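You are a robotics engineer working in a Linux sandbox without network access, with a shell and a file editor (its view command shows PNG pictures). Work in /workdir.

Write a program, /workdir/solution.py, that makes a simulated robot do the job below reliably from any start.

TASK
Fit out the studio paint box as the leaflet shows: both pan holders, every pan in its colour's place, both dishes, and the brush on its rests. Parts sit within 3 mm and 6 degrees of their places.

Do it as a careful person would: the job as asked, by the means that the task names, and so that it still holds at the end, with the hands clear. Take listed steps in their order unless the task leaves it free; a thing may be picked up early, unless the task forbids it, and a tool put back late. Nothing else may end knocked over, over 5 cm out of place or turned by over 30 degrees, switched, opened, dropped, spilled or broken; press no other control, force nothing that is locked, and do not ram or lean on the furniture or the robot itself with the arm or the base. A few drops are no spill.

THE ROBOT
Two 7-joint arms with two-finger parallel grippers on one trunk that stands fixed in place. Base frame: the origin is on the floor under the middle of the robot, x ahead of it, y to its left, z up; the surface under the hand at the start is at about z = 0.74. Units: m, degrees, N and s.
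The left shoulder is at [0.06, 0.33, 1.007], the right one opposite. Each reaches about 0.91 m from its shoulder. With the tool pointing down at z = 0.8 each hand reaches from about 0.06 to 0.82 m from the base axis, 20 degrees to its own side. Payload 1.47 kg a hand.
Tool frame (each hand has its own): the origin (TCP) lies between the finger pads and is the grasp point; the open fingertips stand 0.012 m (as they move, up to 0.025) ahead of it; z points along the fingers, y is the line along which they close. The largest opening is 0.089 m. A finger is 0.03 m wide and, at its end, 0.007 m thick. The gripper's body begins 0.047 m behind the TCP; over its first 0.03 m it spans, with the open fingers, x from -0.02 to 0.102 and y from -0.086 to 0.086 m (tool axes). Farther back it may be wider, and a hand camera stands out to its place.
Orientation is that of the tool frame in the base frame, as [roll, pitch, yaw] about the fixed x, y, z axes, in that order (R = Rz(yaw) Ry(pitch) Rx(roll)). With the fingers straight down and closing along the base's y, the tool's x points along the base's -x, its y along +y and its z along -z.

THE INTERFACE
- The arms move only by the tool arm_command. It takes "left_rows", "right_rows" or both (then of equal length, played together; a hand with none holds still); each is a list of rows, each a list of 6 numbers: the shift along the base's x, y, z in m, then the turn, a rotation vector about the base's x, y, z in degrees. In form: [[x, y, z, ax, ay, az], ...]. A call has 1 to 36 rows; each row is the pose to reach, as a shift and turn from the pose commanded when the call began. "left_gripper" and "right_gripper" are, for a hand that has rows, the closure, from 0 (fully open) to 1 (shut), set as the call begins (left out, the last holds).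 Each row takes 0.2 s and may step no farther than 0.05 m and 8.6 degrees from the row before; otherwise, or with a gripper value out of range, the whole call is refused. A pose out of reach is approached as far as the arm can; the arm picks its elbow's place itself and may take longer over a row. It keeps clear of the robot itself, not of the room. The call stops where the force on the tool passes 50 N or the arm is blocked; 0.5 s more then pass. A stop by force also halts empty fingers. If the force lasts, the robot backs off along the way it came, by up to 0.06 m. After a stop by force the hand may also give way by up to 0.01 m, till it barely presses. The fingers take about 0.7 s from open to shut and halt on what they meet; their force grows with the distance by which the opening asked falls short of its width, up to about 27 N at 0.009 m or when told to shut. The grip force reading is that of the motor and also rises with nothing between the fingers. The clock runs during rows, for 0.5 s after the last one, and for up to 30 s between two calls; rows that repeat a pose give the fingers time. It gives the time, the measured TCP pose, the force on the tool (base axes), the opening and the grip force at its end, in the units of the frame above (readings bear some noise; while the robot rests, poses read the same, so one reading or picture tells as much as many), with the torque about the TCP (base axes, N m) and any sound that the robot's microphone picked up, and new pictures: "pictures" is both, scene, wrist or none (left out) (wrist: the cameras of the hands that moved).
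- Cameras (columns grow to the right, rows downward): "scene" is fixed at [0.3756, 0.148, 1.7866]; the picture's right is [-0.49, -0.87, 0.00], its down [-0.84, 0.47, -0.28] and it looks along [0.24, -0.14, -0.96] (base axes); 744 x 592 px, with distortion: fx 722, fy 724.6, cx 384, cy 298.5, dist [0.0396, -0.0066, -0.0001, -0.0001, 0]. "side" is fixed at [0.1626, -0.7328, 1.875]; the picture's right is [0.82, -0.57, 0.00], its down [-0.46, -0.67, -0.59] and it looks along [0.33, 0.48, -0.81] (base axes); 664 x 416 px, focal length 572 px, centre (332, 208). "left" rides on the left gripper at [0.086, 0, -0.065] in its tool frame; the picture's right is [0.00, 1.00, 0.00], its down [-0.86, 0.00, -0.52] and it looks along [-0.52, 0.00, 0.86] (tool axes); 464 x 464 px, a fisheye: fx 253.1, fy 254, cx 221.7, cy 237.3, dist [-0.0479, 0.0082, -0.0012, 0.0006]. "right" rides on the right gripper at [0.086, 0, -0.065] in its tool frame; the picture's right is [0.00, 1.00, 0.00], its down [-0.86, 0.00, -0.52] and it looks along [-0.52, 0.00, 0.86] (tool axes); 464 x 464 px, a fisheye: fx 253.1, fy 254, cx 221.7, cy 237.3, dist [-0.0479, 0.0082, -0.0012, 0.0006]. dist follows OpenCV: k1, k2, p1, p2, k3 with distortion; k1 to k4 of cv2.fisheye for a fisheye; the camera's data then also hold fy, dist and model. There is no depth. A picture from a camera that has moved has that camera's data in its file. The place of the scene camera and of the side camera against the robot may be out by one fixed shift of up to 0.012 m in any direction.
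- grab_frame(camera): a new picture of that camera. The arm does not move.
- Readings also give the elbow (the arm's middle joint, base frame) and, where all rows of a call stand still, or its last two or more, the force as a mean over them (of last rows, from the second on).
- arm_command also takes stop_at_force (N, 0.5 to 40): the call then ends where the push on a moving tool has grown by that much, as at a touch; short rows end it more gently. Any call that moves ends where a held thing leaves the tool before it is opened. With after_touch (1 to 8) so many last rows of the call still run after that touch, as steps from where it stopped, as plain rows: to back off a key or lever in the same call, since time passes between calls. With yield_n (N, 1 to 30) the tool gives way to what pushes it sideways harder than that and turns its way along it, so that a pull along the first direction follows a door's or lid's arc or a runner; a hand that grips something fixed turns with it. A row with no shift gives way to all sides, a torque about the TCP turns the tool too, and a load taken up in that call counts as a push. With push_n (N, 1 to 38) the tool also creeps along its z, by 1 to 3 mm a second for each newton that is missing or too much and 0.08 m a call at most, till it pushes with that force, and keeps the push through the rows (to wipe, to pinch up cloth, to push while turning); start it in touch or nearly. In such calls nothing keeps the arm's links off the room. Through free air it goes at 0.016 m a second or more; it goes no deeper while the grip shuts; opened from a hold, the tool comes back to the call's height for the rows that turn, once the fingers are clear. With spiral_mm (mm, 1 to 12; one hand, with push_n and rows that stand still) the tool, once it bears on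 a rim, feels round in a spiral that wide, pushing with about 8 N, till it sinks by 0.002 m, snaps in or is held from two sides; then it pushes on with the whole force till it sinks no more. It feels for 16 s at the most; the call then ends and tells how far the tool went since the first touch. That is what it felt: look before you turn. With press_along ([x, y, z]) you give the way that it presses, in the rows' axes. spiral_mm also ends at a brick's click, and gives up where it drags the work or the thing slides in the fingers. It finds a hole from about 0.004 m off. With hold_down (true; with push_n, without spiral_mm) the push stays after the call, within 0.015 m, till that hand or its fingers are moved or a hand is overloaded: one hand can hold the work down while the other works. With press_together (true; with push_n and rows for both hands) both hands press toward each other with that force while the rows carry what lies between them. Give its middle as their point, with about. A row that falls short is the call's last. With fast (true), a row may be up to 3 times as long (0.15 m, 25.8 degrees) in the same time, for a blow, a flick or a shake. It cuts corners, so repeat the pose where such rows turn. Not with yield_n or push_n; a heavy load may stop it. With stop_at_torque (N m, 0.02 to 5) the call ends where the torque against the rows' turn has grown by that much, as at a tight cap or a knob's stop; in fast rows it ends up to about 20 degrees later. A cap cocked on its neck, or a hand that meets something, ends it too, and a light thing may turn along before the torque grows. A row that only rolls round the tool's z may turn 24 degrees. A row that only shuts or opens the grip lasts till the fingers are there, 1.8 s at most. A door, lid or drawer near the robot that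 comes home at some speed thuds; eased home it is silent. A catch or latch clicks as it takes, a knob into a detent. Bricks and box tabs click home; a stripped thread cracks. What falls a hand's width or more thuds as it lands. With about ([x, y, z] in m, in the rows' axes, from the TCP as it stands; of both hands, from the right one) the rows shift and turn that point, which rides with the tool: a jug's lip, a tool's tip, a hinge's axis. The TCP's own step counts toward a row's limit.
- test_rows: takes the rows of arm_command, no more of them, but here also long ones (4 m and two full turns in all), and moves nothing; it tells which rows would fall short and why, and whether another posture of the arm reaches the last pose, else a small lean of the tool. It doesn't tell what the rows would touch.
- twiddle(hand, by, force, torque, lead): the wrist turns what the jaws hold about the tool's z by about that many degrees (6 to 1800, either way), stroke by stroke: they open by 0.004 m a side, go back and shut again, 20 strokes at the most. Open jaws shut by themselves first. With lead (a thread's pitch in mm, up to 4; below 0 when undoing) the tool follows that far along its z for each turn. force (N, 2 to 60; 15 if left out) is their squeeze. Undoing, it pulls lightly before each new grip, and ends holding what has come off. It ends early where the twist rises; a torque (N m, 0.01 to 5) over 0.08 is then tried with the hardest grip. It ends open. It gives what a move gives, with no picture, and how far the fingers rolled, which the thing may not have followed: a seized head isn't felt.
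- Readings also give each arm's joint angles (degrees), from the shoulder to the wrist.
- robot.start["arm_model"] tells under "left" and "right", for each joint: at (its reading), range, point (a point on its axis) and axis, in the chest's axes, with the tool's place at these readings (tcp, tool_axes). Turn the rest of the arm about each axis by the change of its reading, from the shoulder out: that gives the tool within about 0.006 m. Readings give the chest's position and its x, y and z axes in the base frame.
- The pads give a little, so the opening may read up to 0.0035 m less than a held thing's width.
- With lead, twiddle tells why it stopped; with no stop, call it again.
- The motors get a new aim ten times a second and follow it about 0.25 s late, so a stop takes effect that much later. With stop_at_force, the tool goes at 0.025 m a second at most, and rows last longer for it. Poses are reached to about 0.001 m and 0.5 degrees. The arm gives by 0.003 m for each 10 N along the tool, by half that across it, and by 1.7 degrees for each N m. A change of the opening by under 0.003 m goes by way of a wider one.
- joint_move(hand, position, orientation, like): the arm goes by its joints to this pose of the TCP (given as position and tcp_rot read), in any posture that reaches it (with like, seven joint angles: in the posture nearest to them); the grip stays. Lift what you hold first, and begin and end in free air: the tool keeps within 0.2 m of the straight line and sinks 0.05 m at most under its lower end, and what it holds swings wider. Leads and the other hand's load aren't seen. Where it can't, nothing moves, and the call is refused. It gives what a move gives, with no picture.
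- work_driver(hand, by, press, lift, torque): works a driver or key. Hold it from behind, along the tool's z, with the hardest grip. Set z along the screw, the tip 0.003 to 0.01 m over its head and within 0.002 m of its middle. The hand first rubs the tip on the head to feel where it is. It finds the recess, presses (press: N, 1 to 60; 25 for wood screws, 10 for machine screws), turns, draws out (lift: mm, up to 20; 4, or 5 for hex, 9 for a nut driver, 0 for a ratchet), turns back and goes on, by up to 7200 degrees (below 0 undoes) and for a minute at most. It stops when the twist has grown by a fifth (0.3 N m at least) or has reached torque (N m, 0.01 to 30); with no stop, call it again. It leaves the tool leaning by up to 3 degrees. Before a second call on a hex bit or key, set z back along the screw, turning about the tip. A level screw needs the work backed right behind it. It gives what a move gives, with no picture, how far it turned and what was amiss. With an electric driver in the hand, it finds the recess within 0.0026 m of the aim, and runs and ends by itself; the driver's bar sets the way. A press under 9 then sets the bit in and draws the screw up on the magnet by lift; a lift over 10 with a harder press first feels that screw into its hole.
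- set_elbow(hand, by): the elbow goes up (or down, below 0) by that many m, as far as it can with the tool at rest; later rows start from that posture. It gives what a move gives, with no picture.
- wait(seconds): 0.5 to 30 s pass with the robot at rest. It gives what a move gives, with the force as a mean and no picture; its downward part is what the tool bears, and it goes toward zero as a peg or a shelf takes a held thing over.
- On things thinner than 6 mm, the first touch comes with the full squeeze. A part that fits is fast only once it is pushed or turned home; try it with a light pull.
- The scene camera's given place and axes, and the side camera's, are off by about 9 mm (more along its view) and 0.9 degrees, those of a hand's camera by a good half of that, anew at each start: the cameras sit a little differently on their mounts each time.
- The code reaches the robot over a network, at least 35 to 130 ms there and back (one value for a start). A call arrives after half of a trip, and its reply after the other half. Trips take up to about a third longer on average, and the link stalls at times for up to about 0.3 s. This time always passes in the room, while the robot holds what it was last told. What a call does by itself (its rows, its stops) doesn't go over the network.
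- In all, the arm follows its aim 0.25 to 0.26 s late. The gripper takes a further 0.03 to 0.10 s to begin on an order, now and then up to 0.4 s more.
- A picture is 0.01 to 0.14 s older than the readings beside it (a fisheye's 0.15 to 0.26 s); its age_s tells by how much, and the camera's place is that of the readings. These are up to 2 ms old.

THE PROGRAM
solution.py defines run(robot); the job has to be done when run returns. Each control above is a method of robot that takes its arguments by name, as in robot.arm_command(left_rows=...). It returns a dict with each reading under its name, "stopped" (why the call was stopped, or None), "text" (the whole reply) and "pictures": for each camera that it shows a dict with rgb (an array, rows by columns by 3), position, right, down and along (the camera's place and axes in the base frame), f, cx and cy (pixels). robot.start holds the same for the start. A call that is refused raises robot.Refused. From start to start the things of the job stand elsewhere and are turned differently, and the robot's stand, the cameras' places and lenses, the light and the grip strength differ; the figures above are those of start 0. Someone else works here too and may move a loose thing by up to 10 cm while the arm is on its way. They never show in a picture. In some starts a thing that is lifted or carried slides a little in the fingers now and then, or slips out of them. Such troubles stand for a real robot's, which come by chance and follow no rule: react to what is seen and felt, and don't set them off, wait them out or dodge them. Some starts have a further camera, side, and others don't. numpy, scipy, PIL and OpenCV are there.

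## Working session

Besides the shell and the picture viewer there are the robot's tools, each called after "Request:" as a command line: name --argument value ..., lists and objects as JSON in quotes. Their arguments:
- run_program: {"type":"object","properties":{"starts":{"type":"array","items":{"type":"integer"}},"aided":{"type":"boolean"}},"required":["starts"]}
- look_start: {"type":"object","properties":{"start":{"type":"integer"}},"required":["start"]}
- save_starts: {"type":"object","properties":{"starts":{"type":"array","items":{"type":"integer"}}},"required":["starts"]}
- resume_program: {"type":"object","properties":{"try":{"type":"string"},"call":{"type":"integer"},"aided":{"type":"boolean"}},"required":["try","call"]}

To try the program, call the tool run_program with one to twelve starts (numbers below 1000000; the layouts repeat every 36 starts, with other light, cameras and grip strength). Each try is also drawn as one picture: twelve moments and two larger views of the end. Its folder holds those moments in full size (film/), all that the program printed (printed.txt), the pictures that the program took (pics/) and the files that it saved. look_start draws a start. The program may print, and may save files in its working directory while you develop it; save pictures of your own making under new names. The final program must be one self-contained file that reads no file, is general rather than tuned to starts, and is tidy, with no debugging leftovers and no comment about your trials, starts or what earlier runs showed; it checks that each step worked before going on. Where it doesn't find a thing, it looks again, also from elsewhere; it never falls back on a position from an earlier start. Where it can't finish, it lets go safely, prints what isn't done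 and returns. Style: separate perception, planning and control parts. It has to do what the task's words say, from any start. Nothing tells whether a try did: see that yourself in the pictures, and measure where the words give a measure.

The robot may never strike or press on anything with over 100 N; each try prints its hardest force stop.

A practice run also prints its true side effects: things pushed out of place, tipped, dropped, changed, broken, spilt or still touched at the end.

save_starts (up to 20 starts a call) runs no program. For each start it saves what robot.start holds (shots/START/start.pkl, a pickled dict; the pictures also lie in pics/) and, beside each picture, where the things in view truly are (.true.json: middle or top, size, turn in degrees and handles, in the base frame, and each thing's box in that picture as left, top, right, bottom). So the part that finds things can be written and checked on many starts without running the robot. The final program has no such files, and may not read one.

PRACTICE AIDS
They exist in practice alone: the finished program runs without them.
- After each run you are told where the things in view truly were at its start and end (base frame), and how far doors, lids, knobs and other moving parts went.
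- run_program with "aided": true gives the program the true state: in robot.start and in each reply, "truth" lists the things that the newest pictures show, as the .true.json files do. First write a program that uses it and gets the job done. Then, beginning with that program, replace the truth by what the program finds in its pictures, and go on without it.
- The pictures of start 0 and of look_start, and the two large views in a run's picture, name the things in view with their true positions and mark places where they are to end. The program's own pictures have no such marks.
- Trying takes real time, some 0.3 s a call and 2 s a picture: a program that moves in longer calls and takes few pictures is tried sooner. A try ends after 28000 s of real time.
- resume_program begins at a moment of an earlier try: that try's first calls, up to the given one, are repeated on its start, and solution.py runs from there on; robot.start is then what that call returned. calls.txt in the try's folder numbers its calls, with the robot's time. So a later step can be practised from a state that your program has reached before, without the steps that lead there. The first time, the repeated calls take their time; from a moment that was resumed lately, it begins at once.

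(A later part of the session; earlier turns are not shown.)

```bash
cd /workdir; cat src/00_head.py src/10_hand.py src/12_shapes.py
```

```text
"""Fit out the studio paint box as its leaflet shows.

The file has five parts: the known shapes, perception (pictures to poses), planning (poses to
grasps and paths), control (paths to robot calls) and the job itself. Lengths are in metres and
angles in degrees; a pose is a 4 x 4 matrix, or a stack of them.
"""
import functools
import itertools
from collections import Counter
from contextlib import suppress
from dataclasses import dataclass, field, replace

import cv2
import numpy as np
from scipy.optimize import linear_sum_assignment
from scipy.spatial.transform import Rotation

MM = 1e-3
UP = np.array([0.0, 0.0, 1.0])
SIDES = ("left", "right")
HOVER = 43 * MM


# ----------------------------------------------------------------------------------------------
# Geometry
# ----------------------------------------------------------------------------------------------

def unit(v):
    v = np.asarray(v, float)
    return v / (np.linalg.norm(v, axis=-1, keepdims=True) + 1e-12)


def dot(a, b):
    return np.sum(a * b, axis=-1)


def wrap(angle, period=360.0):
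    return (angle + period / 2) % period - period / 2


def pose(position=(0, 0, 0), turn=(0, 0, 0)):
    """The pose with this position and this rotation vector; both may be stacked."""
    position, turn = np.broadcast_arrays(np.asarray(position, float), np.asarray(turn, float))
    out = np.zeros(position.shape[:-1] + (4, 4))
    matrices = Rotation.from_rotvec(np.radians(turn).reshape(-1, 3)).as_matrix()
    out[..., :3, :3] = matrices.reshape(turn.shape + (3,))
    out[..., :3, 3] = position
    out[..., 3, 3] = 1
    return out


def spin(axis, angle):
    """A turn about the x, y or z axis (0, 1, 2)."""
    return pose(turn=np.multiply.outer(angle, np.eye(3)[axis]))


def level(x, y, z, yaw=0.0):
    return pose(np.stack(np.broadcast_arrays(x, y, z), -1), np.multiply.outer(yaw, UP))


def inverse(frame):
    return np.linalg.inv(frame)


def origin(frame):
    return frame[..., :3, 3]


def turn_of(frame):
    """The rotation vector of a pose."""
    vectors = Rotation.from_matrix(frame[..., :3, :3].reshape(-1, 3, 3)).as_rotvec()
    return np.degrees(vectors).reshape(frame.shape[:-2] + (3,))


def yaw_of(frame):
    return np.degrees(np.arctan2(frame[..., 1, 0], frame[..., 0, 0]))


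def lean_of(frame):
    """How far a pose's z axis is from upright."""
    return np.degrees(np.arccos(np.clip(frame[..., 2, 2], -1, 1)))


def rotate(frame, vectors):
    return vectors @ np.swapaxes(frame[..., :3, :3], -1, -2)


def transform(frame, points):
    return rotate(frame, points) + frame[..., None, :3, 3]


def nudge(frame, shift=(0, 0, 0), turn=(0, 0, 0)):
    """A pose shifted, and turned about its own origin, along the base's axes."""
    out = pose(turn=turn) @ frame
    position = origin(frame) + np.asarray(shift, float)
    out = np.broadcast_to(out, np.broadcast_shapes(out.shape, position.shape[:-1] + (4, 4))).copy()
    out[..., :3, 3] = position
    return out


def above(frame, height=HOVER):
    return nudge(frame, np.multiply.outer(height, UP))


def step_between(a, b):
    """The shift and the turn that nudge the pose a to b."""
    return origin(b) - origin(a), turn_of(b @ inverse(a))


def turn_between(a, b):
    """The shortest rotation vector that takes the unit vector a to b."""
    axis = np.cross(a, b)
    return unit(axis) * np.degrees(np.arctan2(np.linalg.norm(axis, axis=-1), dot(a, b)))[..., None]


def grid(*values):
    """One flat array per argument, together running through every combination."""
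    return [g.ravel() for g in np.meshgrid(*values, indexing="ij")]


CORNERS = np.array(list(itertools.product((-1.0, 1.0), repeat=3)))


class Solids:
    """A set of oriented blocks, for tests of clearance and of sight."""

    def __init__(self, frames=(), halves=()):
        self.frames = np.asarray(frames, float).reshape(-1, 4, 4)
        self.halves = np.asarray(halves, float).reshape(-1, 3)

    @classmethod
    def spanning(cls, *spans):
        """Blocks along the axes, each given as x0, x1, y0, y1, z0, z1 in mm."""
        spans = np.array(spans, float).reshape(-1, 3, 2) * MM
        return cls(pose(spans.mean(2)), np.ptp(spans, axis=2) / 2)

    @classmethod
    def join(cls, sets):
        sets = [cls()] + list(sets)
        return cls(np.concatenate([s.frames for s in sets]), np.concatenate([s.halves for s in sets]))

    def __len__(self):
        return len(self.halves)

    def __getitem__(self, index):
        return Solids(self.frames[index], self.halves[index])

    def at(self, frame):
        return Solids(frame @ self.frames, self.halves)

    def grown(self, margin):
        return Solids(self.frames, np.maximum(self.halves + margin, 1e-5))

    def corners(self):
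        return transform(self.frames, CORNERS * self.halves[:, None])

    def _local(self, points):
        return (points[..., None, :, :] - origin(self.frames)[:, None]) @ self.frames[:, :3, :3]

    def distances(self, points):
        """From each block (rows) to each point (columns)."""
        outside = np.abs(self._local(np.reshape(points, (-1, 3)))) - self.halves[:, None]
        return np.linalg.norm(np.maximum(outside, 0), axis=-1)

    def near(self, points, radius):
        return self[self.distances(points).min(1, initial=np.inf) < radius]

    def _entries(self, starts, ends):
        """For each line, the share of its length at which it first enters a block."""
        start = self._local(starts)
        span = self._local(ends) - start + 1e-12
        a, b = (-self.halves[:, None] - start) / span, (self.halves[:, None] - start) / span
        enter, leave = np.minimum(a, b).max(-1), np.maximum(a, b).min(-1)
        return np.where((enter < leave) & (leave > 0), enter, np.inf).min(0, initial=np.inf)

    def hide(self, eye, points):
        """Which points lie behind or inside a block, seen from the eye."""
        return self._entries(eye[None], points) < 1

    def top(self, points):
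        """The height of the highest block over or under each point."""
        ground = np.reshape(points, (-1, 3)) * [1, 1, 0]
        return 2 - self._entries(ground + 2 * UP, ground + UP)

    def clearance(self, movers, frames, limit=20 * MM):
        """The least gap to the blocks `movers` at each of these poses (below 0: overlap)."""
        placed = (frames.reshape(-1, 1, 4, 4) @ movers.frames).reshape(-1, 4, 4)
        halves = np.tile(movers.halves, (len(placed) // len(movers), 1))
        close = self.distances(origin(placed)) < np.linalg.norm(halves, axis=1) + limit
        i, j = np.nonzero(close)
        gaps = np.full(len(placed), limit)
        np.minimum.at(gaps, j, block_gaps(self.frames[i], self.halves[i], placed[j], halves[j]))
        return gaps.reshape(frames.shape[:-2] + (len(movers),)).min(-1)


def block_gaps(frames_a, halves_a, frames_b, halves_b):
    """The widest gap along any separating axis, for pairs of blocks."""
    to_a = np.swapaxes(frames_a[:, :3, :3], 1, 2)
    turn = to_a @ frames_b[:, :3, :3]
    shift = (to_a @ (origin(frames_b) - origin(frames_a))[..., None])[..., 0]
    own, other = np.broadcast_to(np.eye(3), turn.shape), np.swapaxes(turn, 1, 2)
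    crossed = np.cross(own[:, :, None], other[:, None]).reshape(-1, 9, 3)
    axes = np.concatenate([own, other, crossed], 1)
    length = np.linalg.norm(axes, axis=2)
    gaps = (np.abs(dot(axes, shift[:, None])) - dot(np.abs(axes), halves_a[:, None])
            - dot(np.abs(axes @ turn), halves_b[:, None]))
    return np.where(length > 0.05, gaps / np.maximum(length, 0.05), -np.inf).max(1, initial=-np.inf)


# ----------------------------------------------------------------------------------------------
# Known shapes: the hand
# ----------------------------------------------------------------------------------------------

OPENINGS = np.array([0, 17.9, 30.5, 44.5, 62, 89]) * MM
CLOSURES = np.array([1, 0.8, 0.65, 0.5, 0.3, 0])
TIP_REACHES = np.array([24.4, 25.5, 25.0, 23.6, 20.6, 12.5]) * MM
PAD_HALF_WIDTH = 15 * MM

HAND_BODY = Solids.spanning((-25, 25, -55, 55, -90, -47), (-38, 38, -55, 55, -140, -90),
                            (-58, -32, -17, 17, -125, -78), (-48, 48, -48, 48, -270, -140))
HAND_CAMERA = Solids.spanning((72, 110, -17, 17, -100, -61), (20, 80, -25, 25, -105, -68))


def closure_for(opening):
    return float(np.interp(opening, OPENINGS, CLOSURES))


def tip_reach(opening):
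    """How far the fingertips stand ahead of the TCP."""
    return np.interp(opening, OPENINGS, TIP_REACHES)


def finger_solids(opening, widest=None):
    """Both fingers in the tool frame; with `widest`, the room they sweep in opening to that."""
    widest = opening if widest is None else widest
    inner, outer = opening / MM / 2, widest / MM / 2
    tip = max(tip_reach(opening), tip_reach(widest)) / MM
    finger = [(-15, 15, inner, outer + 7, tip - 40, tip), (-8, 8, inner, outer + 13.5, tip - 40, tip - 7),
              (-13, 13, inner, outer + 30, tip - 53, tip - 38),
              (-13, 13, inner, min(outer + 52, 86), tip - 75, tip - 50)]
    return Solids.spanning(*finger, *[(x0, x1, -y1, -y0, z0, z1) for x0, x1, y0, y1, z0, z1 in finger])


def hand_solids(opening, widest=None):
    return Solids.join([finger_solids(opening, widest), HAND_BODY, HAND_CAMERA])


# ----------------------------------------------------------------------------------------------
# Known shapes: the kit and its surroundings (drawn in mm)
# ----------------------------------------------------------------------------------------------

@dataclass(eq=False)
class Edges:
    """Short straight pieces of a shape's edges.

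    Each has two ends, the normals of the faces on its left and right, and a sign: 1 if the left
    face looks lighter than what lies beyond the edge, -1 if darker, 0 if it may be either.
    `channels` mixes the colours in which that is judged. The edges of a `turned` shape are its
    outline, which faces the eye from any side of its x axis.
    """
    ends: np.ndarray
    faces: np.ndarray
    signs: np.ndarray
    channels: np.ndarray = field(default_factory=lambda: np.eye(3, dtype=np.float32))
    turned: bool = False

    def join(self, *others):
        return replace(self, **{key: np.concatenate([getattr(edges, key) for edges in (self, *others)])
                                for key in ("ends", "faces", "signs")})

    @classmethod
    def outline(cls, corners, z, sign=0, hole=False):
        """The border of a face that looks up; its corners run anticlockwise."""
        points = np.c_[corners[::-1] if hole else corners, np.full(len(corners), z)] * MM
        ends = np.stack([points, np.roll(points, -1, 0)], 1)
        walls = np.cross(unit(ends[:, 1] - ends[:, 0]), UP)
        return cls(ends, np.stack([np.broadcast_to(UP, walls.shape), walls], 1), np.full(len(ends), sign))

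    @classmethod
    def block(cls, size):
        ends, faces = [], []
        for a, b in itertools.combinations(CORNERS, 2):
            if np.sum(a != b) == 1:
                ends.append(np.array([a, b]) * size / 2 * MM)
                faces.append(np.diag(a)[a == b])
        return cls(np.array(ends), np.array(faces), np.zeros(len(ends)))

    def at(self, frame):
        return replace(self, ends=transform(frame, self.ends), faces=rotate(frame, self.faces))

    def split(self, length):
        """The same edges in pieces of about this length."""
        counts = np.maximum(np.round(np.linalg.norm(self.ends[:, 1] - self.ends[:, 0], axis=1) / length), 1)
        index = np.repeat(np.arange(len(counts)), counts.astype(int))
        shares = np.concatenate([np.c_[np.arange(n), np.arange(n) + 1] / n for n in counts])[..., None]
        ends = self.ends[index, :1] * (1 - shares) + self.ends[index, 1:] * shares
        return replace(self, ends=ends, faces=self.faces[index], signs=self.signs[index])

    def facing(self, frames, eye):
        """The poses at which to draw these edges for an eye."""
        if not self.turned:
            return frames
        sight = ((eye - origin(frames))[..., None, :] @ frames[..., :3, :3])[..., 0, :]
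        return frames @ spin(0, np.degrees(np.arctan2(-sight[..., 1], sight[..., 2])))


def rectangle(length, width, x=0.0, y=0.0):
    return np.array([[-1, -1], [1, -1], [1, 1], [-1, 1]]) * [length / 2, width / 2] + [x, y]


def circle(radius, x=0.0, y=0.0, count=20):
    angles = np.arange(count) * 2 * np.pi / count
    return np.c_[np.cos(angles), np.sin(angles)] * radius * (1 + 3.3 / count ** 2) + [x, y]


@dataclass(eq=False)
class Shape:
    """What is known of a kind of thing.

    `size` is that of its main body, centred on its origin. It looks the same after a turn by `period`.
    """
    name: str
    size: np.ndarray
    edges: Edges
    solids: Solids
    period: float = 180.0

    def __post_init__(self):
        self.size = np.array(self.size) * MM


@functools.cache
def pan_outlines(shape):
    """The corners of a pan's faces toward +x, +y and +z, and of the paint in the last."""
    half, outlines = shape.size / 2, []
    for axis, inset in ((0, 0), (1, 0), (2, 0), (2, PAN_RIM)):
        others = [(axis + 1) % 3, (axis + 2) % 3]
        outlines.append(np.full((4, 3), half[axis], np.float32))
        outlines[-1][:, others] = rectangle(*2 * (half[others] - inset))
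    return np.array(outlines)


def pan_shape(name, width, length):
    paint = Edges.outline(rectangle(width - 2 * PAN_RIM / MM, length - 2 * PAN_RIM / MM), 5.05, sign=-1)
    return Shape(name, (width, length, 10), paint,
                 Solids.spanning((-width / 2, width / 2, -length / 2, length / 2, -5, 5)))


def pocket_places(count):
    return (np.arange(count) - (count - 1) / 2) * 186 / count


def holder_shape(name, pan, count):
    pocket, width = pan.size[:2] / MM + 1.6, pan.size[1] / MM + 8
    edges = Edges.join(Edges.outline(rectangle(200, width), 4, sign=1),
                       *[Edges.outline(rectangle(*pocket, x), 4, sign=1, hole=True) for x in pocket_places(count)])
    solids = Solids.spanning((-100, 100, -width / 2, width / 2, -4, 4),
                             (-100, -97, -8, 8, 4, 18), (97, 100, -8, 8, 4, 18))
    return Shape(name, (200, width, 8), edges.split(25 * MM), solids)


def dish_shape():
    edges = Edges.join(Edges.outline(circle(27), 9.5, sign=1), Edges.outline(circle(23.5), 10.5, sign=1, hole=True))
    bands = Solids.join([Solids.spanning((-27, 27, -7.3, 7.3, 2, 11), (-22, 22, -6, 6, -11, 2)).at(spin(2, angle))
                         for angle in range(0, 180, 30)])
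    return Shape("dish", (54, 54, 22), edges, bands, period=1.0)


def brush_shape():
    """Its outline, and the rims of the handle's end and of the ferrule where they show against something else."""
    lengths, radii = np.array([-47.5, -15, 27, 35, 39.5, 50.5]), np.array([4.4, 4.9, 4.9, 3.2, 3.5, 0.4])
    sides = Edges.outline(np.r_[np.c_[lengths, -radii], np.c_[lengths, radii][::-1]], 0, sign=1)
    rims = [Edges(np.array([[[x, y, z], [x, -y, z]]]) * MM, unit([[normal, normal]]), np.ones(1)) for x, y, z, normal
            in ((-48.5, 2.5, 3.6, (1, 0, 0.4)), (-48.5, 2.5, -3.6, (-1, 0, 0)), (35, -2, 2.8, (0, 0, 1)))]
    edges = Edges.join(Edges(sides.ends[:-1], sides.faces[:-1], sides.signs[:-1]), *rims)
    edges = replace(edges, channels=np.array([[1], [0], [-1]], np.float32), turned=True).split(10 * MM)
    return Shape("brush", (96, 10, 10), edges, Solids.spanning((-49, 51, -5, 5, -5, 5)), period=360.0)


def rest_solids(y=0.0, z=0.0):
    """The two forks that bear the brush, standing at this height."""
    forks = [(x - 3, x + 3, y0, y1, z, z + height) for x in (-22, 22)
             for y0, y1, height in ((y - 8.5, y + 8.5, 6), (y - 8.5, y - 5.5, 12), (y + 5.5, y + 8.5, 12))]
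    return Solids.spanning(*forks)


def box_shape():
    """The origin is the middle of the top face."""
    hollows = [rectangle(202, 40, 0, 56), rectangle(202, 29, 0, 5), circle(23, -83, -50), circle(23, 83, -50)]
    edges = Edges.join(Edges.outline(rectangle(232, 168), 0),
                       *[Edges.outline(h, 0, sign=1, hole=True) for h in hollows])
    solids = Solids.join([Solids.spanning((-116, 116, -84, 84, -18, 0)), rest_solids(-50)])
    return Shape("box", (232, 168, 18), edges.split(16 * MM), solids)


def leaflet_shape():
    """The origin is the middle of the lower edge; the board leans away along y."""
    edges = Edges.join(*[Edges.outline(rectangle(x1 - x0, y1 - y0, (x0 + x1) / 2, (y0 + y1) / 2), 0, sign=-1)
                         for x0, x1, y0, y1 in LEAFLET_PANELS])
    solids = Solids.join([Solids.spanning((-211, 211, 6, 306, -8, 0)).at(LEAFLET_SLOPE),
                          Solids.spanning((-211, 211, 5, 175, 0, 5), (-2000, 2000, 175, 200, 0, 1000))])
    return Shape("leaflet", (420, 297, 0), edges.split(20 * MM).at(LEAFLET_SLOPE), solids)


HOLLOW = 4 * MM
PAN_RIM = 1.3 * MM
LEAFLET_SLOPE = spin(0, 60)
LEAFLET_PANELS = ((57, 194.3, 21.3, 120.3), (-94, 43, 33.7, 120.3))
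LEAFLET_PLAN_MIDDLE, LEAFLET_PLAN_SCALE = np.array([125.7, 70.8]), 0.592
LEAFLET_SHADE = 0.78

FULL_PAN, HALF_PAN = pan_shape("full pan", 19, 30), pan_shape("half pan", 16, 19)
FULL_HOLDER, HALF_HOLDER = holder_shape("full pan holder", FULL_PAN, 7), holder_shape("half pan holder", HALF_PAN, 8)
DISH, BRUSH, BOX, LEAFLET = dish_shape(), brush_shape(), box_shape(), leaflet_shape()
MAT = Shape("mat", (230, 230, 9), Edges.block(np.array([230, 230, 9])).split(20 * MM),
            Solids.spanning((-115, 115, -115, 115, -4.5, 4.5)))
STRIP = Shape("strip", (8, 86, 10), Edges.block(np.array([8, 86, 10])).split(20 * MM),
              Solids.spanning((-4, 4, -43, 43, -5, 5)))
CRADLE = Shape("cradle", (50, 17, 12), Edges.join(*[Edges.outline(rectangle(6, 17, x), 10) for x in (-22, 22)]),
               rest_solids())
PANS, HOLDERS = (FULL_PAN, HALF_PAN), (FULL_HOLDER, HALF_HOLDER)
LIES = ((0, 0, 0), (0, 90, 0), (90, 0, 0), (0, -90, 0), (-90, 0, 0), (0, 180, 0))


@dataclass
class Row:
    """A holder, the pans that it takes, and where its slot lies across the box (mm)."""
    holder: Shape
    pan: Shape
    count: int
    y: float


ROWS = (Row(FULL_HOLDER, FULL_PAN, 7, 56), Row(HALF_HOLDER, HALF_PAN, 8, 5))


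@dataclass(eq=False)
class Place:
    """Where a part belongs, in the box's frame; a pan's place also has its pocket's number and its holder's place."""
    name: str
    shape: Shape
    frame: np.ndarray
    step: int
    pocket: int = None
    within: "Place" = None


def kit_places():
    """Every part's place, with the leaflet's step that fills it."""
    places = []
    for step, row in enumerate(ROWS, 3):
        slot = Place(row.holder.name, row.holder, pose(np.array([0, row.y, 0]) * MM), 2)
        places += [slot] + [Place(f"{row.pan.name} {n + 1}", row.pan, pose(np.array([x, row.y, 5]) * MM), step, n, slot)
                            for n, x in enumerate(pocket_places(row.count))]
    places += [Place(f"dish {n}", DISH, pose(np.array([x, -50, 7]) * MM), 5) for n, x in ((1, -83), (2, 83))]
    places.append(Place("brush", BRUSH, pose(np.array([0, -50, 11]) * MM), 5))
    return sorted(places, key=lambda place: place.step)


PLACES = kit_places()


@dataclass(eq=False)
class Thing:
    """A shape at a pose. A part that sits where it belongs has that `seat`; a pan has the `tint` that was seen."""
    shape: Shape
    frame: np.ndarray
    quality: float = 1.0
    tint: np.ndarray = None
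    seat: Place = None
    inspected: bool = False

    @property
    def position(self):
        return origin(self.frame)

    @property
    def solids(self):
        return self.shape.solids.at(self.frame)

    @property
    def upright(self):
        return lean_of(self.frame) < 1

    def unseat(self):
        """It may no longer sit in its place, and needs a closer look."""
        self.seat, self.inspected, self.quality = None, False, 0.5
```

```bash
cd /workdir; cat src/20_camera.py src/22_fit.py
```

```text
# ----------------------------------------------------------------------------------------------
# Perception: the hand cameras
# ----------------------------------------------------------------------------------------------

class Camera:
    """A fisheye camera on a hand: its lens, its mount in the tool frame and its colour cast."""

    FIELD = 58.0

    def __init__(self, data, tool):
        self.focal = np.array([data["f"], data["fy"]], np.float32)
        self.centre = np.array([data["cx"], data["cy"]], np.float32)
        self.bend = np.array(data["dist"], np.float32)
        self.shape = data["rgb"].shape[:2]
        frame = pose(data["position"])
        frame[:3, :3] = Rotation.from_matrix(np.c_[data["right"], data["down"], data["along"]]).as_matrix()
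        self.mount = inverse(tool) @ frame
        self.balance = np.ones(3, np.float32)
        self._masks = {}

    def _stretch(self, angle):
        square = angle * angle
        k = self.bend
        return 1 + square * (k[0] + square * (k[1] + square * (k[2] + square * k[3])))

    def pixels(self, local):
        """Where points given in the camera's own frame appear."""
        radius = np.hypot(local[..., 0], local[..., 1]) + 1e-9
        angle = np.minimum(np.arctan2(radius, local[..., 2]), 1.5)
        return local[..., :2] * (angle * self._stretch(angle) / radius)[..., None] * self.focal + self.centre

    def rays(self, pixels):
        offset = (pixels - self.centre) / self.focal
        radius = np.linalg.norm(offset, axis=-1, keepdims=True) + 1e-9
        angle = radius
        for _ in range(6):
            angle = radius / self._stretch(angle)
        return np.concatenate([offset / radius * np.sin(angle), np.cos(angle)], -1)

    def mask(self, opening):
        """1 where the picture shows the room, 0 at its rim and where the hand is in the way."""
        key = round(opening / MM)
        if key not in self._masks:
            rows, columns = self.shape
            rays = self.rays(np.stack(np.meshgrid(np.arange(0, columns, 2), np.arange(0, rows, 2)), -1) + 0.5)
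            hand = Solids.join([finger_solids(opening).grown(0.8 * MM), HAND_BODY])
            hidden = hand.hide(origin(self.mount), transform(self.mount, rays.reshape(-1, 3)))
            free = ~hidden.reshape(rays.shape[:2]) & (rays[..., 2] > np.cos(np.radians(self.FIELD)))
            free = cv2.resize(free.astype(np.uint8), (columns, rows), interpolation=cv2.INTER_NEAREST)
            free = cv2.erode(free, np.ones((5, 5), np.uint8), borderValue=0)
            self._masks[key] = free.astype(np.float32)
        return self._masks[key]


def sample(image, pixels):
    """The image's values at these places, 0 outside it."""
    flat = np.ascontiguousarray(pixels, np.float32).reshape(-1, 2)
    padded = np.zeros((len(flat) // 1024 + 1, 1024, 2), np.float32)
    padded.reshape(-1, 2)[:len(flat)] = flat
    values = cv2.remap(image, padded, None, cv2.INTER_LINEAR)
    return values.reshape((-1,) + image.shape[2:])[:len(flat)].reshape(pixels.shape[:-1] + image.shape[2:])


class Picture:
    """One picture of a hand camera, with the tool pose at which it was taken."""

    def __init__(self, camera, rgb, tool, opening):
        self.camera, self.rgb, self.tool, self.opening = camera, rgb, tool, opening

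    @property
    def frame(self):
        return self.tool @ self.camera.mount

    @property
    def eye(self):
        return origin(self.frame)

    @property
    def image(self):
        return self.rgb * self.camera.balance

    def project(self, points):
        frame = self.frame.astype(points.dtype)
        return self.camera.pixels((points - origin(frame)) @ frame[:3, :3])

    def shows(self, pixels):
        return sample(self.camera.mask(self.opening), pixels) > 0.99


# ----------------------------------------------------------------------------------------------
# Perception: matching a shape's edges to pictures
# ----------------------------------------------------------------------------------------------

FREE, LEVEL, SLIDING = [0, 1, 2, 3, 4, 5], [0, 1, 2, 5], [0, 1, 5]


def best_pictures(pictures, point, count, cover=Solids()):
    """The nearest pictures that show this point."""
    showing = [p for p in pictures if p.shows(p.project(point[None]))[0] and not cover.hide(p.eye, point[None])[0]]
    return sorted(showing, key=lambda p: np.linalg.norm(p.eye - point))[:count]


def draw_edges(edges, frames, picture):
    """For each pose and edge piece: its ends in the picture, and whether it shows as a clear edge."""
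    to_camera = (inverse(picture.frame) @ edges.facing(frames, picture.eye)).astype(np.float32)
    local = transform(to_camera, edges.ends.reshape(-1, 3).astype(np.float32))
    pixels = picture.camera.pixels(local).reshape(len(frames), -1, 2, 2)
    eye = -(origin(to_camera)[:, None] @ to_camera[:, :3, :3])[:, 0]
    heights = eye @ edges.faces.reshape(-1, 3).T - dot(edges.faces, edges.ends[:, :1]).ravel()
    facing = heights.reshape(len(frames), -1, 2) / np.linalg.norm(eye, axis=1)[:, None, None]
    left, right = facing[..., 0], facing[..., 1]
    clear = np.where(edges.signs != 0, left > 0.2, np.maximum(left, right) > 0.15)
    return pixels, clear & picture.shows((pixels[:, :, 0] + pixels[:, :, 1]) / 2)


def across(pixels):
    """The lengths of pieces in a picture, and the unit vectors to their left."""
    span = pixels[..., 1, :] - pixels[..., 0, :]
    length = np.hypot(span[..., 0], span[..., 1]) + 1e-6
    return length, span[..., ::-1] * np.array([1, -1], np.float32) / length[..., None]


def contrast(difference, signs):
    """The size of a colour difference, counting only channels that have the expected sign."""
    difference = np.where(signs[..., None] * difference < 0, 0, difference)
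    return np.sqrt(np.einsum("...i,...i", difference, difference) / difference.shape[-1])


class Score:
    """Rates poses of a model by how well pictures show it."""

    def best(self, model, frames, count):
        return frames[np.argsort(-self(model, frames))[:count]]

    def climb(self, model, frames, shift, turn, moves=FREE, rounds=6, count=40):
        """Improve each of these poses by random trials that grow finer; gives them and their scores, best first."""
        random = np.random.default_rng(0)
        spread = np.isin(np.arange(6), moves) * np.repeat([shift, turn], 3)
        rows = np.arange(len(frames))
        for done in range(rounds):
            steps = random.normal(size=(len(frames), count, 6)) * spread * 0.3 ** (done / (rounds - 1))
            steps[:, 0] = 0
            trials = nudge(frames[:, None], steps[..., :3], steps[..., 3:])
            scores = self(model, trials)
            best = np.take_along_axis(steps, np.argsort(-scores, 1)[:, :4, None], 1).mean(1)
            trials[:, 0] = nudge(frames, best[:, :3], best[:, 3:])
            scores[:, 0] = self(model, trials[:, 0])
            frames, values = trials[rows, scores.argmax(1)], scores.max(1)
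        order = np.argsort(-values)
        return frames[order], values[order]


class EdgeScore(Score):
    """The share of a shape's edges that lie on edges in the pictures; `width` is the slack in pixels."""

    FIRM = 0.12

    def __init__(self, pictures, width=1.35):
        self.pictures, self.width = pictures, width
        self.images = [np.log(cv2.GaussianBlur(p.image, (0, 0), width * 0.55) + 0.1) for p in pictures]

    def __call__(self, edges, frames):
        flat = frames.reshape(-1, 4, 4)
        found, sought = np.zeros(len(flat)), np.full(len(flat), 10.0)
        for picture, image in zip(self.pictures, self.images):
            pixels, clear = draw_edges(edges, flat, picture)
            pose_index, piece = np.nonzero(clear)
            pixels = pixels[clear]
            length, left = across(pixels)
            difference = 0
            for share in (0.2, 0.5, 0.8):
                spot = pixels[:, 0] * share + pixels[:, 1] * (1 - share)
                difference += sample(image, spot + self.width * left) - sample(image, spot - self.width * left)
            strength = contrast(difference @ edges.channels / 3, edges.signs[piece].astype(np.float32)) ** 1.5
            found += np.bincount(pose_index, length * strength / (strength + self.FIRM ** 1.5), len(flat))
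            sought += np.bincount(pose_index, length, len(flat))
        return (found / sought).reshape(frames.shape[:-2])


def edge_field(image):
    """How far each pixel stands out from those around as an edge: by doubled direction (two channels), and in all."""
    light = np.log(cv2.GaussianBlur(image, (0, 0), 0.5) + 0.1)
    x, y = cv2.Scharr(light, -1, 1, 0) / 32, cv2.Scharr(light, -1, 0, 1) / 32
    tensor = np.stack([dot(x, x) - dot(y, y), 2 * dot(x, y), dot(x, x) + dot(y, y)], -1) / 3
    energy = tensor[..., 2]
    faint = np.float32([0.015, 0.015, 0.04])
    return tensor / ((cv2.GaussianBlur(energy, (0, 0), 3) + energy / 2)[..., None] + faint ** 2)


class PanScore(Score):
    """How well sharp edges run along the borders of the faces of a pan near this point, with none inside them.

    The weakest side of the face that shows best counts most, so that a piece of something longer rates low.
    Of a pan that is `sunk` in a pocket only the top face counts.
    """

    WINDOW = np.stack(np.meshgrid(np.arange(113), np.arange(113)), -1)
    SHARES = np.float32([[0.17], [0.39], [0.61], [0.83]])

    def __init__(self, pictures, point, slack=0.3 * MM, sunk=False):
        self.views, self.faces = [], np.array([[not sunk], [not sunk], [True]])
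        for picture in pictures:
            corner = np.round(picture.project(point[None])[0] - len(self.WINDOW) // 2).astype(np.float32)
            image = sample(picture.image, corner + self.WINDOW)
            blur = max(slack * picture.camera.focal[0] / np.linalg.norm(picture.eye - point), 0.3)
            edges = cv2.GaussianBlur(edge_field(image), (0, 0), blur) * float(np.hypot(1, blur / 1.3))
            self.views.append((picture, corner, image, edges))

    def _sides(self, shape, frames, picture, corner, image, edges):
        """For each pose, each of the three faces toward the eye and each of its sides: a rating and its weight."""
        eye = ((picture.eye.astype(np.float32) - origin(frames))[:, None] @ frames[:, :3, :3])[:, 0]
        mirror = np.where(np.eye(3, dtype=bool)[[0, 1, 2, 2]], np.sign(eye)[:, None], 1)[:, :, None]
        points = transform(frames, (pan_outlines(shape) * mirror).reshape(-1, 16, 3))
        starts = picture.project(points).reshape(-1, 4, 4, 2)
        spans = np.roll(starts, -1, 2) - starts
        shown, starts = picture.shows((starts + spans / 2)[:, :3]), starts - corner
        x, y = spans[..., 0], spans[..., 1]
        squares = x * x + y * y + 1e-6
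        widths = np.abs(x[:, :3, :1] * y[:, :3, 1:2] - y[:, :3, :1] * x[:, :3, 1:2])
        widths *= (np.abs(eye) > shape.size / 2)[..., None] / np.sqrt(squares[:, :3].max(2, keepdims=True))

        found = sample(edges, starts[..., None, :] + spans[..., None, :] * self.SHARES).mean(3)
        rating = ((y * y - x * x) * found[..., 0] - 2 * x * y * found[..., 1]) / squares
        rating[:, 2] = rating[:, 2:].max(1) + 0.15 * rating[:, 2:].min(1)
        middles = starts[:, :3].mean(2, keepdims=True)
        inside = sample(edges, np.concatenate([middles, 0.7 * middles + 0.3 * starts[:, :3]], 2))[..., 2:].mean(2)
        rating = rating[:, :3] - inside * np.clip((widths - 4) / 9, 0, 1.5)
        white = np.clip(1.8 - 5 * saturation(sample(image, middles[:, :2])), 0, 1)
        rating[:, :2] = np.minimum(rating[:, :2], rating[:, :2] * white)
        return rating, np.clip((widths - 2) / 12, 0, 1) * shown * self.faces

    def __call__(self, shape, frames):
        flat = frames.reshape(-1, 4, 4).astype(np.float32)
        total, weight = np.zeros((2, len(flat), 3, 4))
        for view in self.views:
            rating, share = self._sides(shape, flat, *view)
            total, weight = total + share * rating, weight + share
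        mean = total.sum((1, 2)) / (weight.sum((1, 2)) + 0.3)
        weakest = (total / (weight + 0.07)).min(2)[np.arange(len(flat)), weight.sum(2).argmax(1)]
        return (mean + weakest).reshape(frames.shape[:-2]) / 2


def saturation(colours):
    """How far colours are from the white of the pans."""
    return np.ptp(colours / np.float32([1, 1, 1.08]), axis=-1) / (colours.mean(-1) + 0.02)


def match_edges(edges, frame, picture, reach, cover):
    """Look across each edge piece for the edge in the picture: points, targets, directions, weights."""
    pixels, clear = (a[0] for a in draw_edges(edges, frame[None], picture))
    placed = edges.at(edges.facing(frame, picture.eye))
    points = placed.ends.mean(1)
    slant = dot(placed.faces, unit(picture.eye - points)[:, None]).min(1)
    clear &= ((edges.signs != 0) | (slant < 0) | (slant > 0.2)) & ~cover.hide(picture.eye, points)
    points, pixels, signs = points[clear], pixels[clear], edges.signs[clear]
    length, left = across(pixels)
    middle = picture.project(points)
    offsets = np.arange(-reach - 1, reach + 1.01, 0.25)
    spots = (middle[:, None, None] + left[:, None, None] * offsets[:, None, None]
             + (pixels[:, 1] - pixels[:, 0])[:, None, None] * np.linspace(-0.35, 0.35, 7)[:, None])
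    profile = sample(picture.image, spots).mean(2)
    slope = contrast((profile[:, 6:] - profile[:, :-6]) @ edges.channels, signs[:, None])
    offsets = offsets[3:-3]
    peaks = (slope[:, 1:-1] >= slope[:, :-2]) & (slope[:, 1:-1] > slope[:, 2:])
    index = np.argmax(peaks * slope[:, 1:-1] * np.exp(-0.5 * (offsets[1:-1] / reach) ** 2), 1) + 1
    rows = np.arange(len(index))
    before, top, after = slope[rows, index - 1], slope[rows, index], slope[rows, index + 1]
    offset = offsets[index] + 0.125 * np.clip((before - after) / (before - 2 * top + after - 1e-9), -1, 1)
    relative = top / (profile.mean((1, 2)) + 0.1)
    weights = peaks[rows, index - 1] * np.minimum(length / 10, 1.5) * relative ** 2 / (relative ** 2 + 0.1 ** 2)
    return points, middle + left * offset[:, None], left, weights


def fit(edges, frame, pictures, moves, reaches=(3, 2, 1.5), cover=Solids(), cameras=()):
    """Move a shape's edges until they meet those in the pictures; the mounts of `cameras` are fitted too.

    Gives the pose, and the share of the edges that were then found in place.
    """
    edges = edges.split(max(np.ptp(edges.ends, axis=(0, 1)).max() / 12, 6 * MM))
    scales = np.repeat([MM, 1.0], 3)
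    quality = 0.0
    for reach in reaches:
        matches = [match_edges(edges, frame, p, reach, cover) for p in pictures]
        weights = np.concatenate([np.zeros(0)] + [m[3] for m in matches])
        if weights.sum() < 2:
            return frame, 0.0
        mounts = [camera.mount for camera in cameras]

        def apply(change):
            step = np.zeros(6)
            step[moves] = change[:len(moves)]
            for camera, mount, part in zip(cameras, mounts, change[len(moves):].reshape(-1, 6) * scales):
                camera.mount = mount @ pose(part[:3], part[3:])
            return nudge(frame, step[:3] * MM, step[3:])

        def misses(change):
            motion = apply(change) @ inverse(frame)
            return np.concatenate([dot(p.project(transform(motion, points)) - targets, left)
                                   for p, (points, targets, left, _) in zip(pictures, matches)])

        count = len(moves) + 6 * len(cameras)
        start = misses(np.zeros(count))
        slopes = np.stack([(misses(0.1 * row) - start) / 0.1 for row in np.eye(count)], 1)
        change = np.zeros(count)
        for tolerance in reach * np.array([1, 0.5, 0.3, 0.25, 0.25]):
            trust = weights / (1 + ((start + slopes @ change) / tolerance) ** 2)
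            change = -np.linalg.solve(slopes.T * trust @ slopes + 0.02 * np.eye(count), slopes.T * trust @ start)
        found = (weights > 0.1) & (np.abs(start + slopes @ change) < 0.8)
        frame, quality = apply(change), found.mean()
    return frame, quality
```

```bash
cd /workdir; cat src/24_find.py src/26_pans.py
```

```text
# ----------------------------------------------------------------------------------------------
# Perception: the large things, found by their colours
# ----------------------------------------------------------------------------------------------

def balance_colours(camera, pictures):
    """Scale a camera's channels so that the table, which fills most of its pictures, reads 1."""
    values = np.concatenate([p.rgb[camera.mask(p.opening) > 0][::37] for p in pictures if p.camera is camera])
    lightness = values.sum(1, dtype=float)
    camera.balance = (1 / np.median(values[lightness > np.median(lightness)], 0)).astype(np.float32)


def mosaic(pictures, points, layer=lambda picture: picture.image, focus=4):
    """What the pictures show at these points, the near and steep views counting most."""
    points = points.astype(np.float32)
    total, weight = 0.0, 1e-9
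    for picture in pictures:
        pixels, sight = picture.project(points), picture.eye.astype(np.float32) - points
        share = picture.shows(pixels) * (0.25 * sight[..., 2] / np.einsum("...i,...i", sight, sight)) ** focus
        total = total + sample(layer(picture), pixels) * share[..., None]
        weight = weight + share
    return total / weight[..., None]


def hue_mask(colours, red, blue):
    """Where the ratios of red and of blue to green lie within these bounds."""
    green = colours[..., 1] + 1e-3
    r, b = colours[..., 0] / green, colours[..., 2] / green
    return ((red[0] < r) & (r < red[1]) & (blue[0] < b) & (b < blue[1]) & (green > 0.05)).astype(np.float32)


HUES = {"box": ((1.1, 1.6), (0.72, 1.05)), "mat": ((0.6, 0.94), (1.02, 1.2)), "holder": ((0.9, 1.05), (1.13, 1.5)),
        "brush": ((1.1, 1.6), (0.0, 0.65)), "table": ((0.93, 1.07), (0.92, 1.07)), "print": ((1.25, 2.0), (0.7, 1.1)),
        "strip": ((1.05, 1.4), (0.55, 0.92))}
WORK_AREA = np.array([[0.24, -0.68], [1.0, 0.68]])


class Chart:
    """A grid over the table, for pictures from straight above; rows run along x."""

    def __init__(self, cell):
        self.cell = cell
        self.xy = np.stack(np.meshgrid(*(np.arange(*ends, cell) for ends in WORK_AREA.T), indexing="ij"), -1)

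    def points(self, z):
        return np.concatenate([self.xy, np.full(self.xy.shape[:2] + (1,), z)], -1)

    def footprint(self, solids):
        mask = np.zeros(self.xy.shape[:2], np.uint8)
        for corners in solids.corners():
            cells = np.round((corners[:, :2] - self.xy[0, 0]) / self.cell)[:, ::-1].astype(np.int32)
            cv2.fillConvexPoly(mask, cv2.convexHull(cells), 1)
        return mask

    def best_rectangle(self, mask, size, border):
        """The place and yaw where a rectangle holds most of the mask, with least of it just outside."""
        reach = int((np.hypot(*size[:2]) / 2 + border) / self.cell)
        x, y = np.mgrid[-reach:reach + 1, -reach:reach + 1] * self.cell
        best = -np.inf, None, None
        for yaw in np.arange(0, 180, 4.0):
            c, s = np.cos(np.radians(yaw)), np.sin(np.radians(yaw))
            outside = np.maximum(np.abs(c * x + s * y) - size[0] / 2, np.abs(c * y - s * x) - size[1] / 2)
            inner, outer = outside < 0, (outside >= 0) & (outside < border)
            response = cv2.filter2D(mask, -1, inner / inner.sum() - outer / outer.sum(), borderType=cv2.BORDER_CONSTANT)
            if response.max() > best[0]:
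                best = response.max(), self.xy.reshape(-1, 2)[response.argmax()], yaw
        return best


def find_box(pictures, table):
    chart = Chart(4 * MM)
    top = table + BOX.size[2]
    wood = hue_mask(mosaic(pictures, chart.points(top)), *HUES["box"])
    cover, place, yaw = chart.best_rectangle(wood, BOX.size, 16 * MM)
    if cover < 0.25:
        return None
    frames = level(*place, top, yaw + np.array([0, 180]))
    score = EdgeScore(best_pictures(pictures, origin(frames[0]), 8), width=2.5)
    frames, scores = score.climb(BOX.edges, frames, 4 * MM, 2, SLIDING)
    return Thing(BOX, frames[0], scores[0])


def calibrate(cameras, pictures, box):
    """Fit the cameras' mounts and the box's pose together, trying the box either way round."""
    views = [p for camera in cameras
             for p in best_pictures([p for p in pictures if p.camera is camera], box.position, 9)]
    outline = Edges.outline(rectangle(*BOX.size[:2] / MM), 0)
    frame, _ = fit(outline, box.frame, views, LEVEL, (16, 12, 8, 5, 3), cameras=cameras)
    frames = frame @ spin(2, np.array([0, 180]))
    frame = frames[EdgeScore(views, width=1.8)(BOX.edges, frames).argmax()]
    box.frame, box.quality = fit(BOX.edges, frame, views, LEVEL, (3, 2, 1.5, 1.5), cameras=cameras)


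def find_mats(pictures, table):
    chart = Chart(4 * MM)
    top = table + MAT.size[2]
    colours = mosaic(pictures, chart.points(top))
    mask = np.maximum(hue_mask(colours, *HUES["mat"]), hue_mask(colours, *HUES["holder"]))
    mats = []
    while True:
        cover, place, yaw = chart.best_rectangle(mask, MAT.size, 16 * MM)
        if cover < 0.5:
            return mats
        guess = level(*place, top - MAT.size[2] / 2, yaw)
        views = best_pictures(pictures, origin(guess), 8)
        frames, _ = EdgeScore(views, width=2.5).climb(MAT.edges, guess[None], 5 * MM, 2, SLIDING, count=100)
        mats.append(Thing(MAT, *fit(MAT.edges, frames[0], views, SLIDING)))
        mask[chart.footprint(mats[-1].solids) > 0] = 0


def find_leaflet(pictures, table):
    """Slide the board's plane away from the robot until its two large brown panels appear on it."""
    cell = 6 * MM
    depths, sideways, heights = np.arange(0.6, 1.0, cell), np.arange(-0.5, 0.5, cell), np.arange(0, 0.13, cell)
    boards = level(depths, 0, table, -90)
    u, v = np.meshgrid(sideways, heights)
    points = transform(boards @ LEAFLET_SLOPE, np.c_[u.ravel(), v.ravel(), 0 * u.ravel()])
    brown = mosaic(pictures, points, lambda p: hue_mask(p.image, *HUES["print"])[..., None].repeat(2, 2), focus=2)
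    u, v = np.meshgrid(np.arange(-35, 36) * cell / MM, heights / MM)
    panels = sum((x0 < u) & (u < x1) & (y0 < v) & (v < y1) for x0, x1, y0, y1 in LEAFLET_PANELS).astype(np.float32)
    fits = np.array([cv2.matchTemplate(layer, panels - panels.mean(), cv2.TM_CCORR)[0]
                     for layer in brown[..., 0].reshape(len(depths), len(heights), -1).astype(np.float32)])
    i, j = np.unravel_index(fits.argmax(), fits.shape)
    frame = boards[i] @ pose([sideways[j + 35], 0, 0])
    views = best_pictures(pictures, origin(frame @ LEAFLET_SLOPE @ pose([0.05, 0.06, 0])), 6)
    frames, _ = EdgeScore(views, width=3).climb(LEAFLET.edges, frame[None], 6 * MM, 2, SLIDING, count=150)
    leaflet = Thing(LEAFLET, *fit(LEAFLET.edges, frames[0], views, SLIDING, (5, 3, 2)))
    return leaflet if leaflet.quality > 0.3 else None


def read_leaflet(pictures, leaflet):
    """The colour that the leaflet's view from above shows in each pocket, for each size of pan."""
    paints = {}
    for row in ROWS:
        pockets = np.c_[pocket_places(row.count), np.full(row.count, row.y)]
        spots = np.c_[LEAFLET_PLAN_MIDDLE + LEAFLET_PLAN_SCALE * pockets, np.zeros(row.count)] * MM
        spots = transform(leaflet.frame @ LEAFLET_SLOPE, spots)
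        paints[row.pan] = np.array([colour_at(spot, best_pictures(pictures, spot, 3)) for spot in spots]) / LEAFLET_SHADE
    return paints


def colour_at(point, views):
    """The colour there; the darker readings count most, since glare only lightens."""
    patch = np.stack(grid([-1, 0, 1], [-1, 0, 1]), -1)
    readings = [sample(p.image, p.project(point[None]) + patch).mean(0) for p in views]
    return np.quantile(readings or [[0, 0, 0]], 0.35, axis=0)


def find_long_things(shapes, hue, pictures, table, known):
    """One thing for each of these shapes: long patches of their colour, each matched in every way it can lie."""
    chart = Chart(3 * MM)
    hidden = chart.footprint(known) > 0
    masks = {z: hue_mask(mosaic(pictures, chart.points(z)), *HUES[hue]) * ~hidden
             for z in table + np.array([12, 25]) * MM}
    found, missing, smallest = [], list(shapes), shapes[-1]
    for _ in range(len(shapes) + 2):
        cover, place, yaw, z = max(((*chart.best_rectangle(mask, smallest.size, 12 * MM), z)
                                    for z, mask in masks.items()), key=lambda patch: patch[0])
        if cover < 0.2 or not missing:
            break
        guess, views = level(*place, table, yaw), best_pictures(pictures, np.r_[place, z], 5)
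        thing = max((match_long_thing(shape, guess, views) for shape in set(missing)), key=lambda t: t.quality)
        if thing.quality > 0.4:
            found.append(thing)
            missing.remove(thing.shape)
        for mask in masks.values():
            mask[chart.footprint(smallest.solids.at(guess).grown(8 * MM)) > 0] = 0
    return found


def match_long_thing(shape, guess, views):
    """A holder, strip or brush as it lies, at any height over a level guess on the table."""
    if shape is BRUSH:
        turns = spin(2, np.tile([0, 180], 3)) @ spin(1, np.repeat([0, 9, -9], 2))
    else:
        turns = pose(turn=[(0, 0, 0)] + [(0, 5, 0), (0, -5, 0), (20, 0, 0), (-20, 0, 0), (40, 0, 0), (-40, 0, 0)]
                     * (shape in HOLDERS))
    shifts = pose(np.stack(grid(np.arange(-12, 13, 4), np.arange(-9, 10, 3), np.arange(5, 34, 3.5)), 1) * MM)
    rough, fine = EdgeScore(views, width=2.2), EdgeScore(views)
    frames = np.concatenate([rough.best(shape.edges, guess @ shifts @ turn, 6 if lean_of(turn) < 1 else 2)
                             for turn in turns])
    frames, _ = rough.climb(shape.edges, frames, 2 * MM, 1.5, rounds=3, count=25)
    frames, _ = fine.climb(shape.edges, frames[:8], 1 * MM, 0.8, rounds=3, count=25)
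    return level_or_leaning(shape, frames[0], views)


def level_or_leaning(shape, frame, views):
    """Fit a shape from this guess; it counts as level unless leaning fits clearly better."""
    leaning, _ = fit(shape.edges, frame, views, FREE)
    leaning = shape.edges.facing(leaning, origin(leaning) + UP)
    flat, _ = fit(shape.edges, level(*origin(leaning), yaw_of(leaning)), views, LEVEL)
    scores = EdgeScore(views)(shape.edges, np.array([flat, leaning]))
    return Thing(shape, leaning, scores[1]) if scores[1] > scores[0] + 0.04 else Thing(shape, flat, scores[0])


def find_clutter(pictures, table, known):
    """Whatever else covers a wide patch of the table, or is no table at all, as low and high blocks."""
    chart = Chart(6 * MM)
    colours = mosaic(pictures, chart.points(table + 5 * MM))
    other = (hue_mask(colours, *HUES["table"]) == 0) & (chart.footprint(known.grown(8 * MM)) == 0)
    other = cv2.morphologyEx(other.astype(np.uint8), cv2.MORPH_CLOSE, np.ones((2, 2)))
    other &= cv2.dilate(cv2.morphologyEx(other, cv2.MORPH_OPEN, np.ones((7, 7))), np.ones((7, 7)))
    spans = []
    for mask, height in ((other, 12), (cv2.erode(other, np.ones((5, 5))), 45)):
        for x, row in zip(chart.xy[::2, 0, 0] / MM, mask[::2]):
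            ends = (np.flatnonzero(np.diff(np.r_[0, row, 0])) - 0.5) * chart.cell + chart.xy[0, 0, 1]
            spans += [(x - 6, x + 6, y0, y1, 0, height) for y0, y1 in ends.reshape(-1, 2) / MM]
    return Solids.spanning(*spans).at(level(0, 0, table))


# ----------------------------------------------------------------------------------------------
# Perception: pans and dishes, found where a small patch of even colour has a closed border
# ----------------------------------------------------------------------------------------------

def even_patches(picture, floors, cover):
    """Where such patches lie if they are a pan's height over the ground, and their areas (mm2)."""
    image = cv2.GaussianBlur(picture.image, (0, 0), 0.8)
    slope = np.sqrt(sum(cv2.Sobel(image, -1, *way) ** 2 for way in ((1, 0), (0, 1))).mean(2)) / 8 / (image.mean(2) + 0.4)
    patches = []
    for limit in (0.015, 0.035):
        even = (slope < limit) | (picture.camera.mask(picture.opening) == 0)
        _, _, stats, middles = cv2.connectedComponentsWithStats(even.astype(np.uint8), connectivity=4)
        compact = (stats[:, 4] >= 8) & (stats[:, 4] > 0.3 * stats[:, 2] * stats[:, 3])
        patches.append(np.c_[middles, stats[:, 4]][compact])
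    patches = np.concatenate(patches)
    rays = rotate(picture.frame, picture.camera.rays(patches[:, :2]))
    rays, counts = rays[rays[:, 2] < -0.45], patches[rays[:, 2] < -0.45, 2]
    points = np.tile(origin(floors.frames[0]), (len(rays), 1))
    for _ in range(3):
        ranges = (floors.top(points) + 11 * MM - picture.eye[2]) / rays[:, 2]
        points = picture.eye + rays * ranges[:, None]
    areas = counts * (ranges / picture.camera.focal[0] / MM) ** 2 / -rays[:, 2]
    within = np.all((WORK_AREA[0] < points[:, :2]) & (points[:, :2] < WORK_AREA[1]), axis=1)
    return np.c_[points, areas][within & (ranges < 0.42) & ~cover.hide(picture.eye, points)]


def agreed_spots(patches, areas, radius, least):
    """Where at least so many pictures have a patch whose area lies within these bounds, the surest first."""
    kept = [p[(areas[0] < p[:, 3]) & (p[:, 3] < areas[1]), :3] for p in patches]
    points, sources = np.concatenate(kept), np.repeat(np.arange(len(kept)), [len(k) for k in kept])
    together = np.linalg.norm(points[:, None, :2] - points[:, :2], axis=2) < radius
    votes = np.array([len(set(sources[row])) for row in together], int)
    spots = []
    for index in np.argsort(-votes)[:np.sum(votes >= least)]:
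        spot = points[together[index]].mean(0)
        if all(np.linalg.norm((spot - other)[:2]) > 1.25 * radius for other in spots):
            spots.append(spot)
    return spots


def match_dish(spot, pictures, floors):
    views = best_pictures(pictures, spot, 5)
    x, y, lift = grid(np.arange(-10, 11, 2.5) * MM, np.arange(-10, 11, 2.5) * MM, np.arange(4, 20, 3) * MM)
    frames = level(spot[0] + x, spot[1] + y, floors.top(spot) + lift)
    rough, fine = EdgeScore(views, 2.0), EdgeScore(views)
    frames, _ = rough.climb(DISH.edges, rough.best(DISH.edges, frames, 5), 1.2 * MM, 7, rounds=3, count=30)
    frames, _ = fine.climb(DISH.edges, frames, 0.7 * MM, 4, rounds=4, count=30)
    return level_or_leaning(DISH, frames[0], views)


LEANS = pose(turn=[(25, 0, 0), (-25, 0, 0), (0, 35, 0), (0, -35, 0)])


def depth_below(shape, frame):
    """How far a shape's body reaches below its origin at this pose."""
    return np.abs(frame[..., 2, :3]) @ shape.size / 2


def match_pan(spot, pictures, floors, kit, solids, guess=None):
    """The pan that the pictures show best near a spot: level on any face, or leaning where the ground is uneven.

    Over the `kit` it may also lie in a hollow, or on what is already there.
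    """
    x, y, yaw = grid(np.arange(-6, 7, 3) * MM, np.arange(-6, 7, 3) * MM, np.arange(0, 180, 15))
    around = np.c_[x, y, 0 * x]
    solids, floor, in_kit = solids.near(spot, 0.15), floors.top(spot + around), kit.top(spot)[0]
    levels = [(floor, 0)] + [(in_kit, 0.15 * (in_kit > floor.max() + MM))] * int(np.isfinite(in_kit))
    tops = np.array([bed.top(spot + 3 * around[::12]) for bed in (floors, solids)])
    lowest, uneven = tops.min(1).mean(), np.ptp(tops) > 2 * MM
    middle = np.r_[spot[:2], floor.max() + 10 * MM]
    views = best_pictures(pictures, middle, 5, solids)
    rough, fine = PanScore(views[:3], middle, 1.5 * MM), PanScore(views, middle)
    found = [Thing(HALF_PAN, pose(spot), 0.0)]

    def search(shape, frames, moves, rounds, doubt):
        frames = frames[solids.near(spot, 40 * MM).distances(origin(frames)).min(0, initial=1) > 4 * MM]
        if len(frames):
            frames, _ = rough.climb(shape, rough.best(shape, frames, 4), 1.4 * MM, 6, moves, rounds, 6 * rounds)
            frames, scores = fine.climb(shape, frames[:2], 0.7 * MM, 3, moves, rounds, 8 * rounds)
            sunk = max(-solids.clearance(shape.solids, frames[0]) - 2.5 * MM, 0)
            found.append(Thing(shape, frames[0], scores[0] - doubt - 0.15 * sunk / MM))

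    for shape in PANS:
        for lie, (z, doubt) in itertools.product(pose(turn=LIES[:3]), levels):
            search(shape, level(spot[0] + x, spot[1] + y, z + depth_below(shape, lie), yaw) @ lie, SLIDING, 3, doubt)
        if uneven:
            search(shape, np.concatenate([level(spot[0] + x, spot[1] + y, lowest + depth_below(shape, lean), yaw) @ lean
                                          for lean in LEANS]), FREE, 5, 0.12)
    if guess and uneven:
        search(guess.shape, guess.frame[None], FREE, 6, 0.12)
    return read_paint(max(found, key=lambda pan: pan.quality), pictures, solids)


def read_paint(pan, pictures, solids):
    """Tell a pan's painted face from its white base, by colour or by a lighter rim; the pan is turned over to suit."""
    along, side = grid([-0.5, 0, 0.5], [-1, 1])
    border = np.r_[np.c_[along, side], np.c_[side, along]]
    rings = np.array([np.c_[border * (pan.shape.size[:2] / 2 - inset), np.full(len(border), pan.shape.size[2] / 2)]
                      for inset in np.array([4, 2, 1.3, 0.65, 0]) * MM])

    def look(frame):
        normal, points = frame[:3, 2], transform(frame, rings)
        spot = points[0].mean(0) + 3 * MM * (UP - normal * normal[2])
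        views = best_pictures([p for p in pictures if unit(p.eye - spot) @ normal > 0.3], spot, 5, solids)
        if not views:
            return 0.08, frame, None
        tint = colour_at(spot, views)
        light = np.array([sample(p.image, p.project(points)).mean(2) for p in views]) + 0.02
        lighter = np.median(np.quantile(light[:, 1:].max(1) / light[:, 0], 0.35, axis=1))
        note("paint", saturation(tint), lighter)
        return saturation(tint) + max(lighter - 1, 0), frame, tint

    _, pan.frame, pan.tint = max(look(pan.frame), look(pan.frame @ spin(1, 180)), key=lambda side: side[0])
    return pan


def tint_distance(a, b):
    """Between every colour of a (rows) and of b (columns): mostly by hue, a little by lightness."""
    a, b = (np.c_[c / (c.sum(1, keepdims=True) + 0.01), 0.15 * np.log(c.mean(1) + 0.05)] for c in (a, b))
    return np.linalg.norm(a[:, None] - b, axis=2)
```

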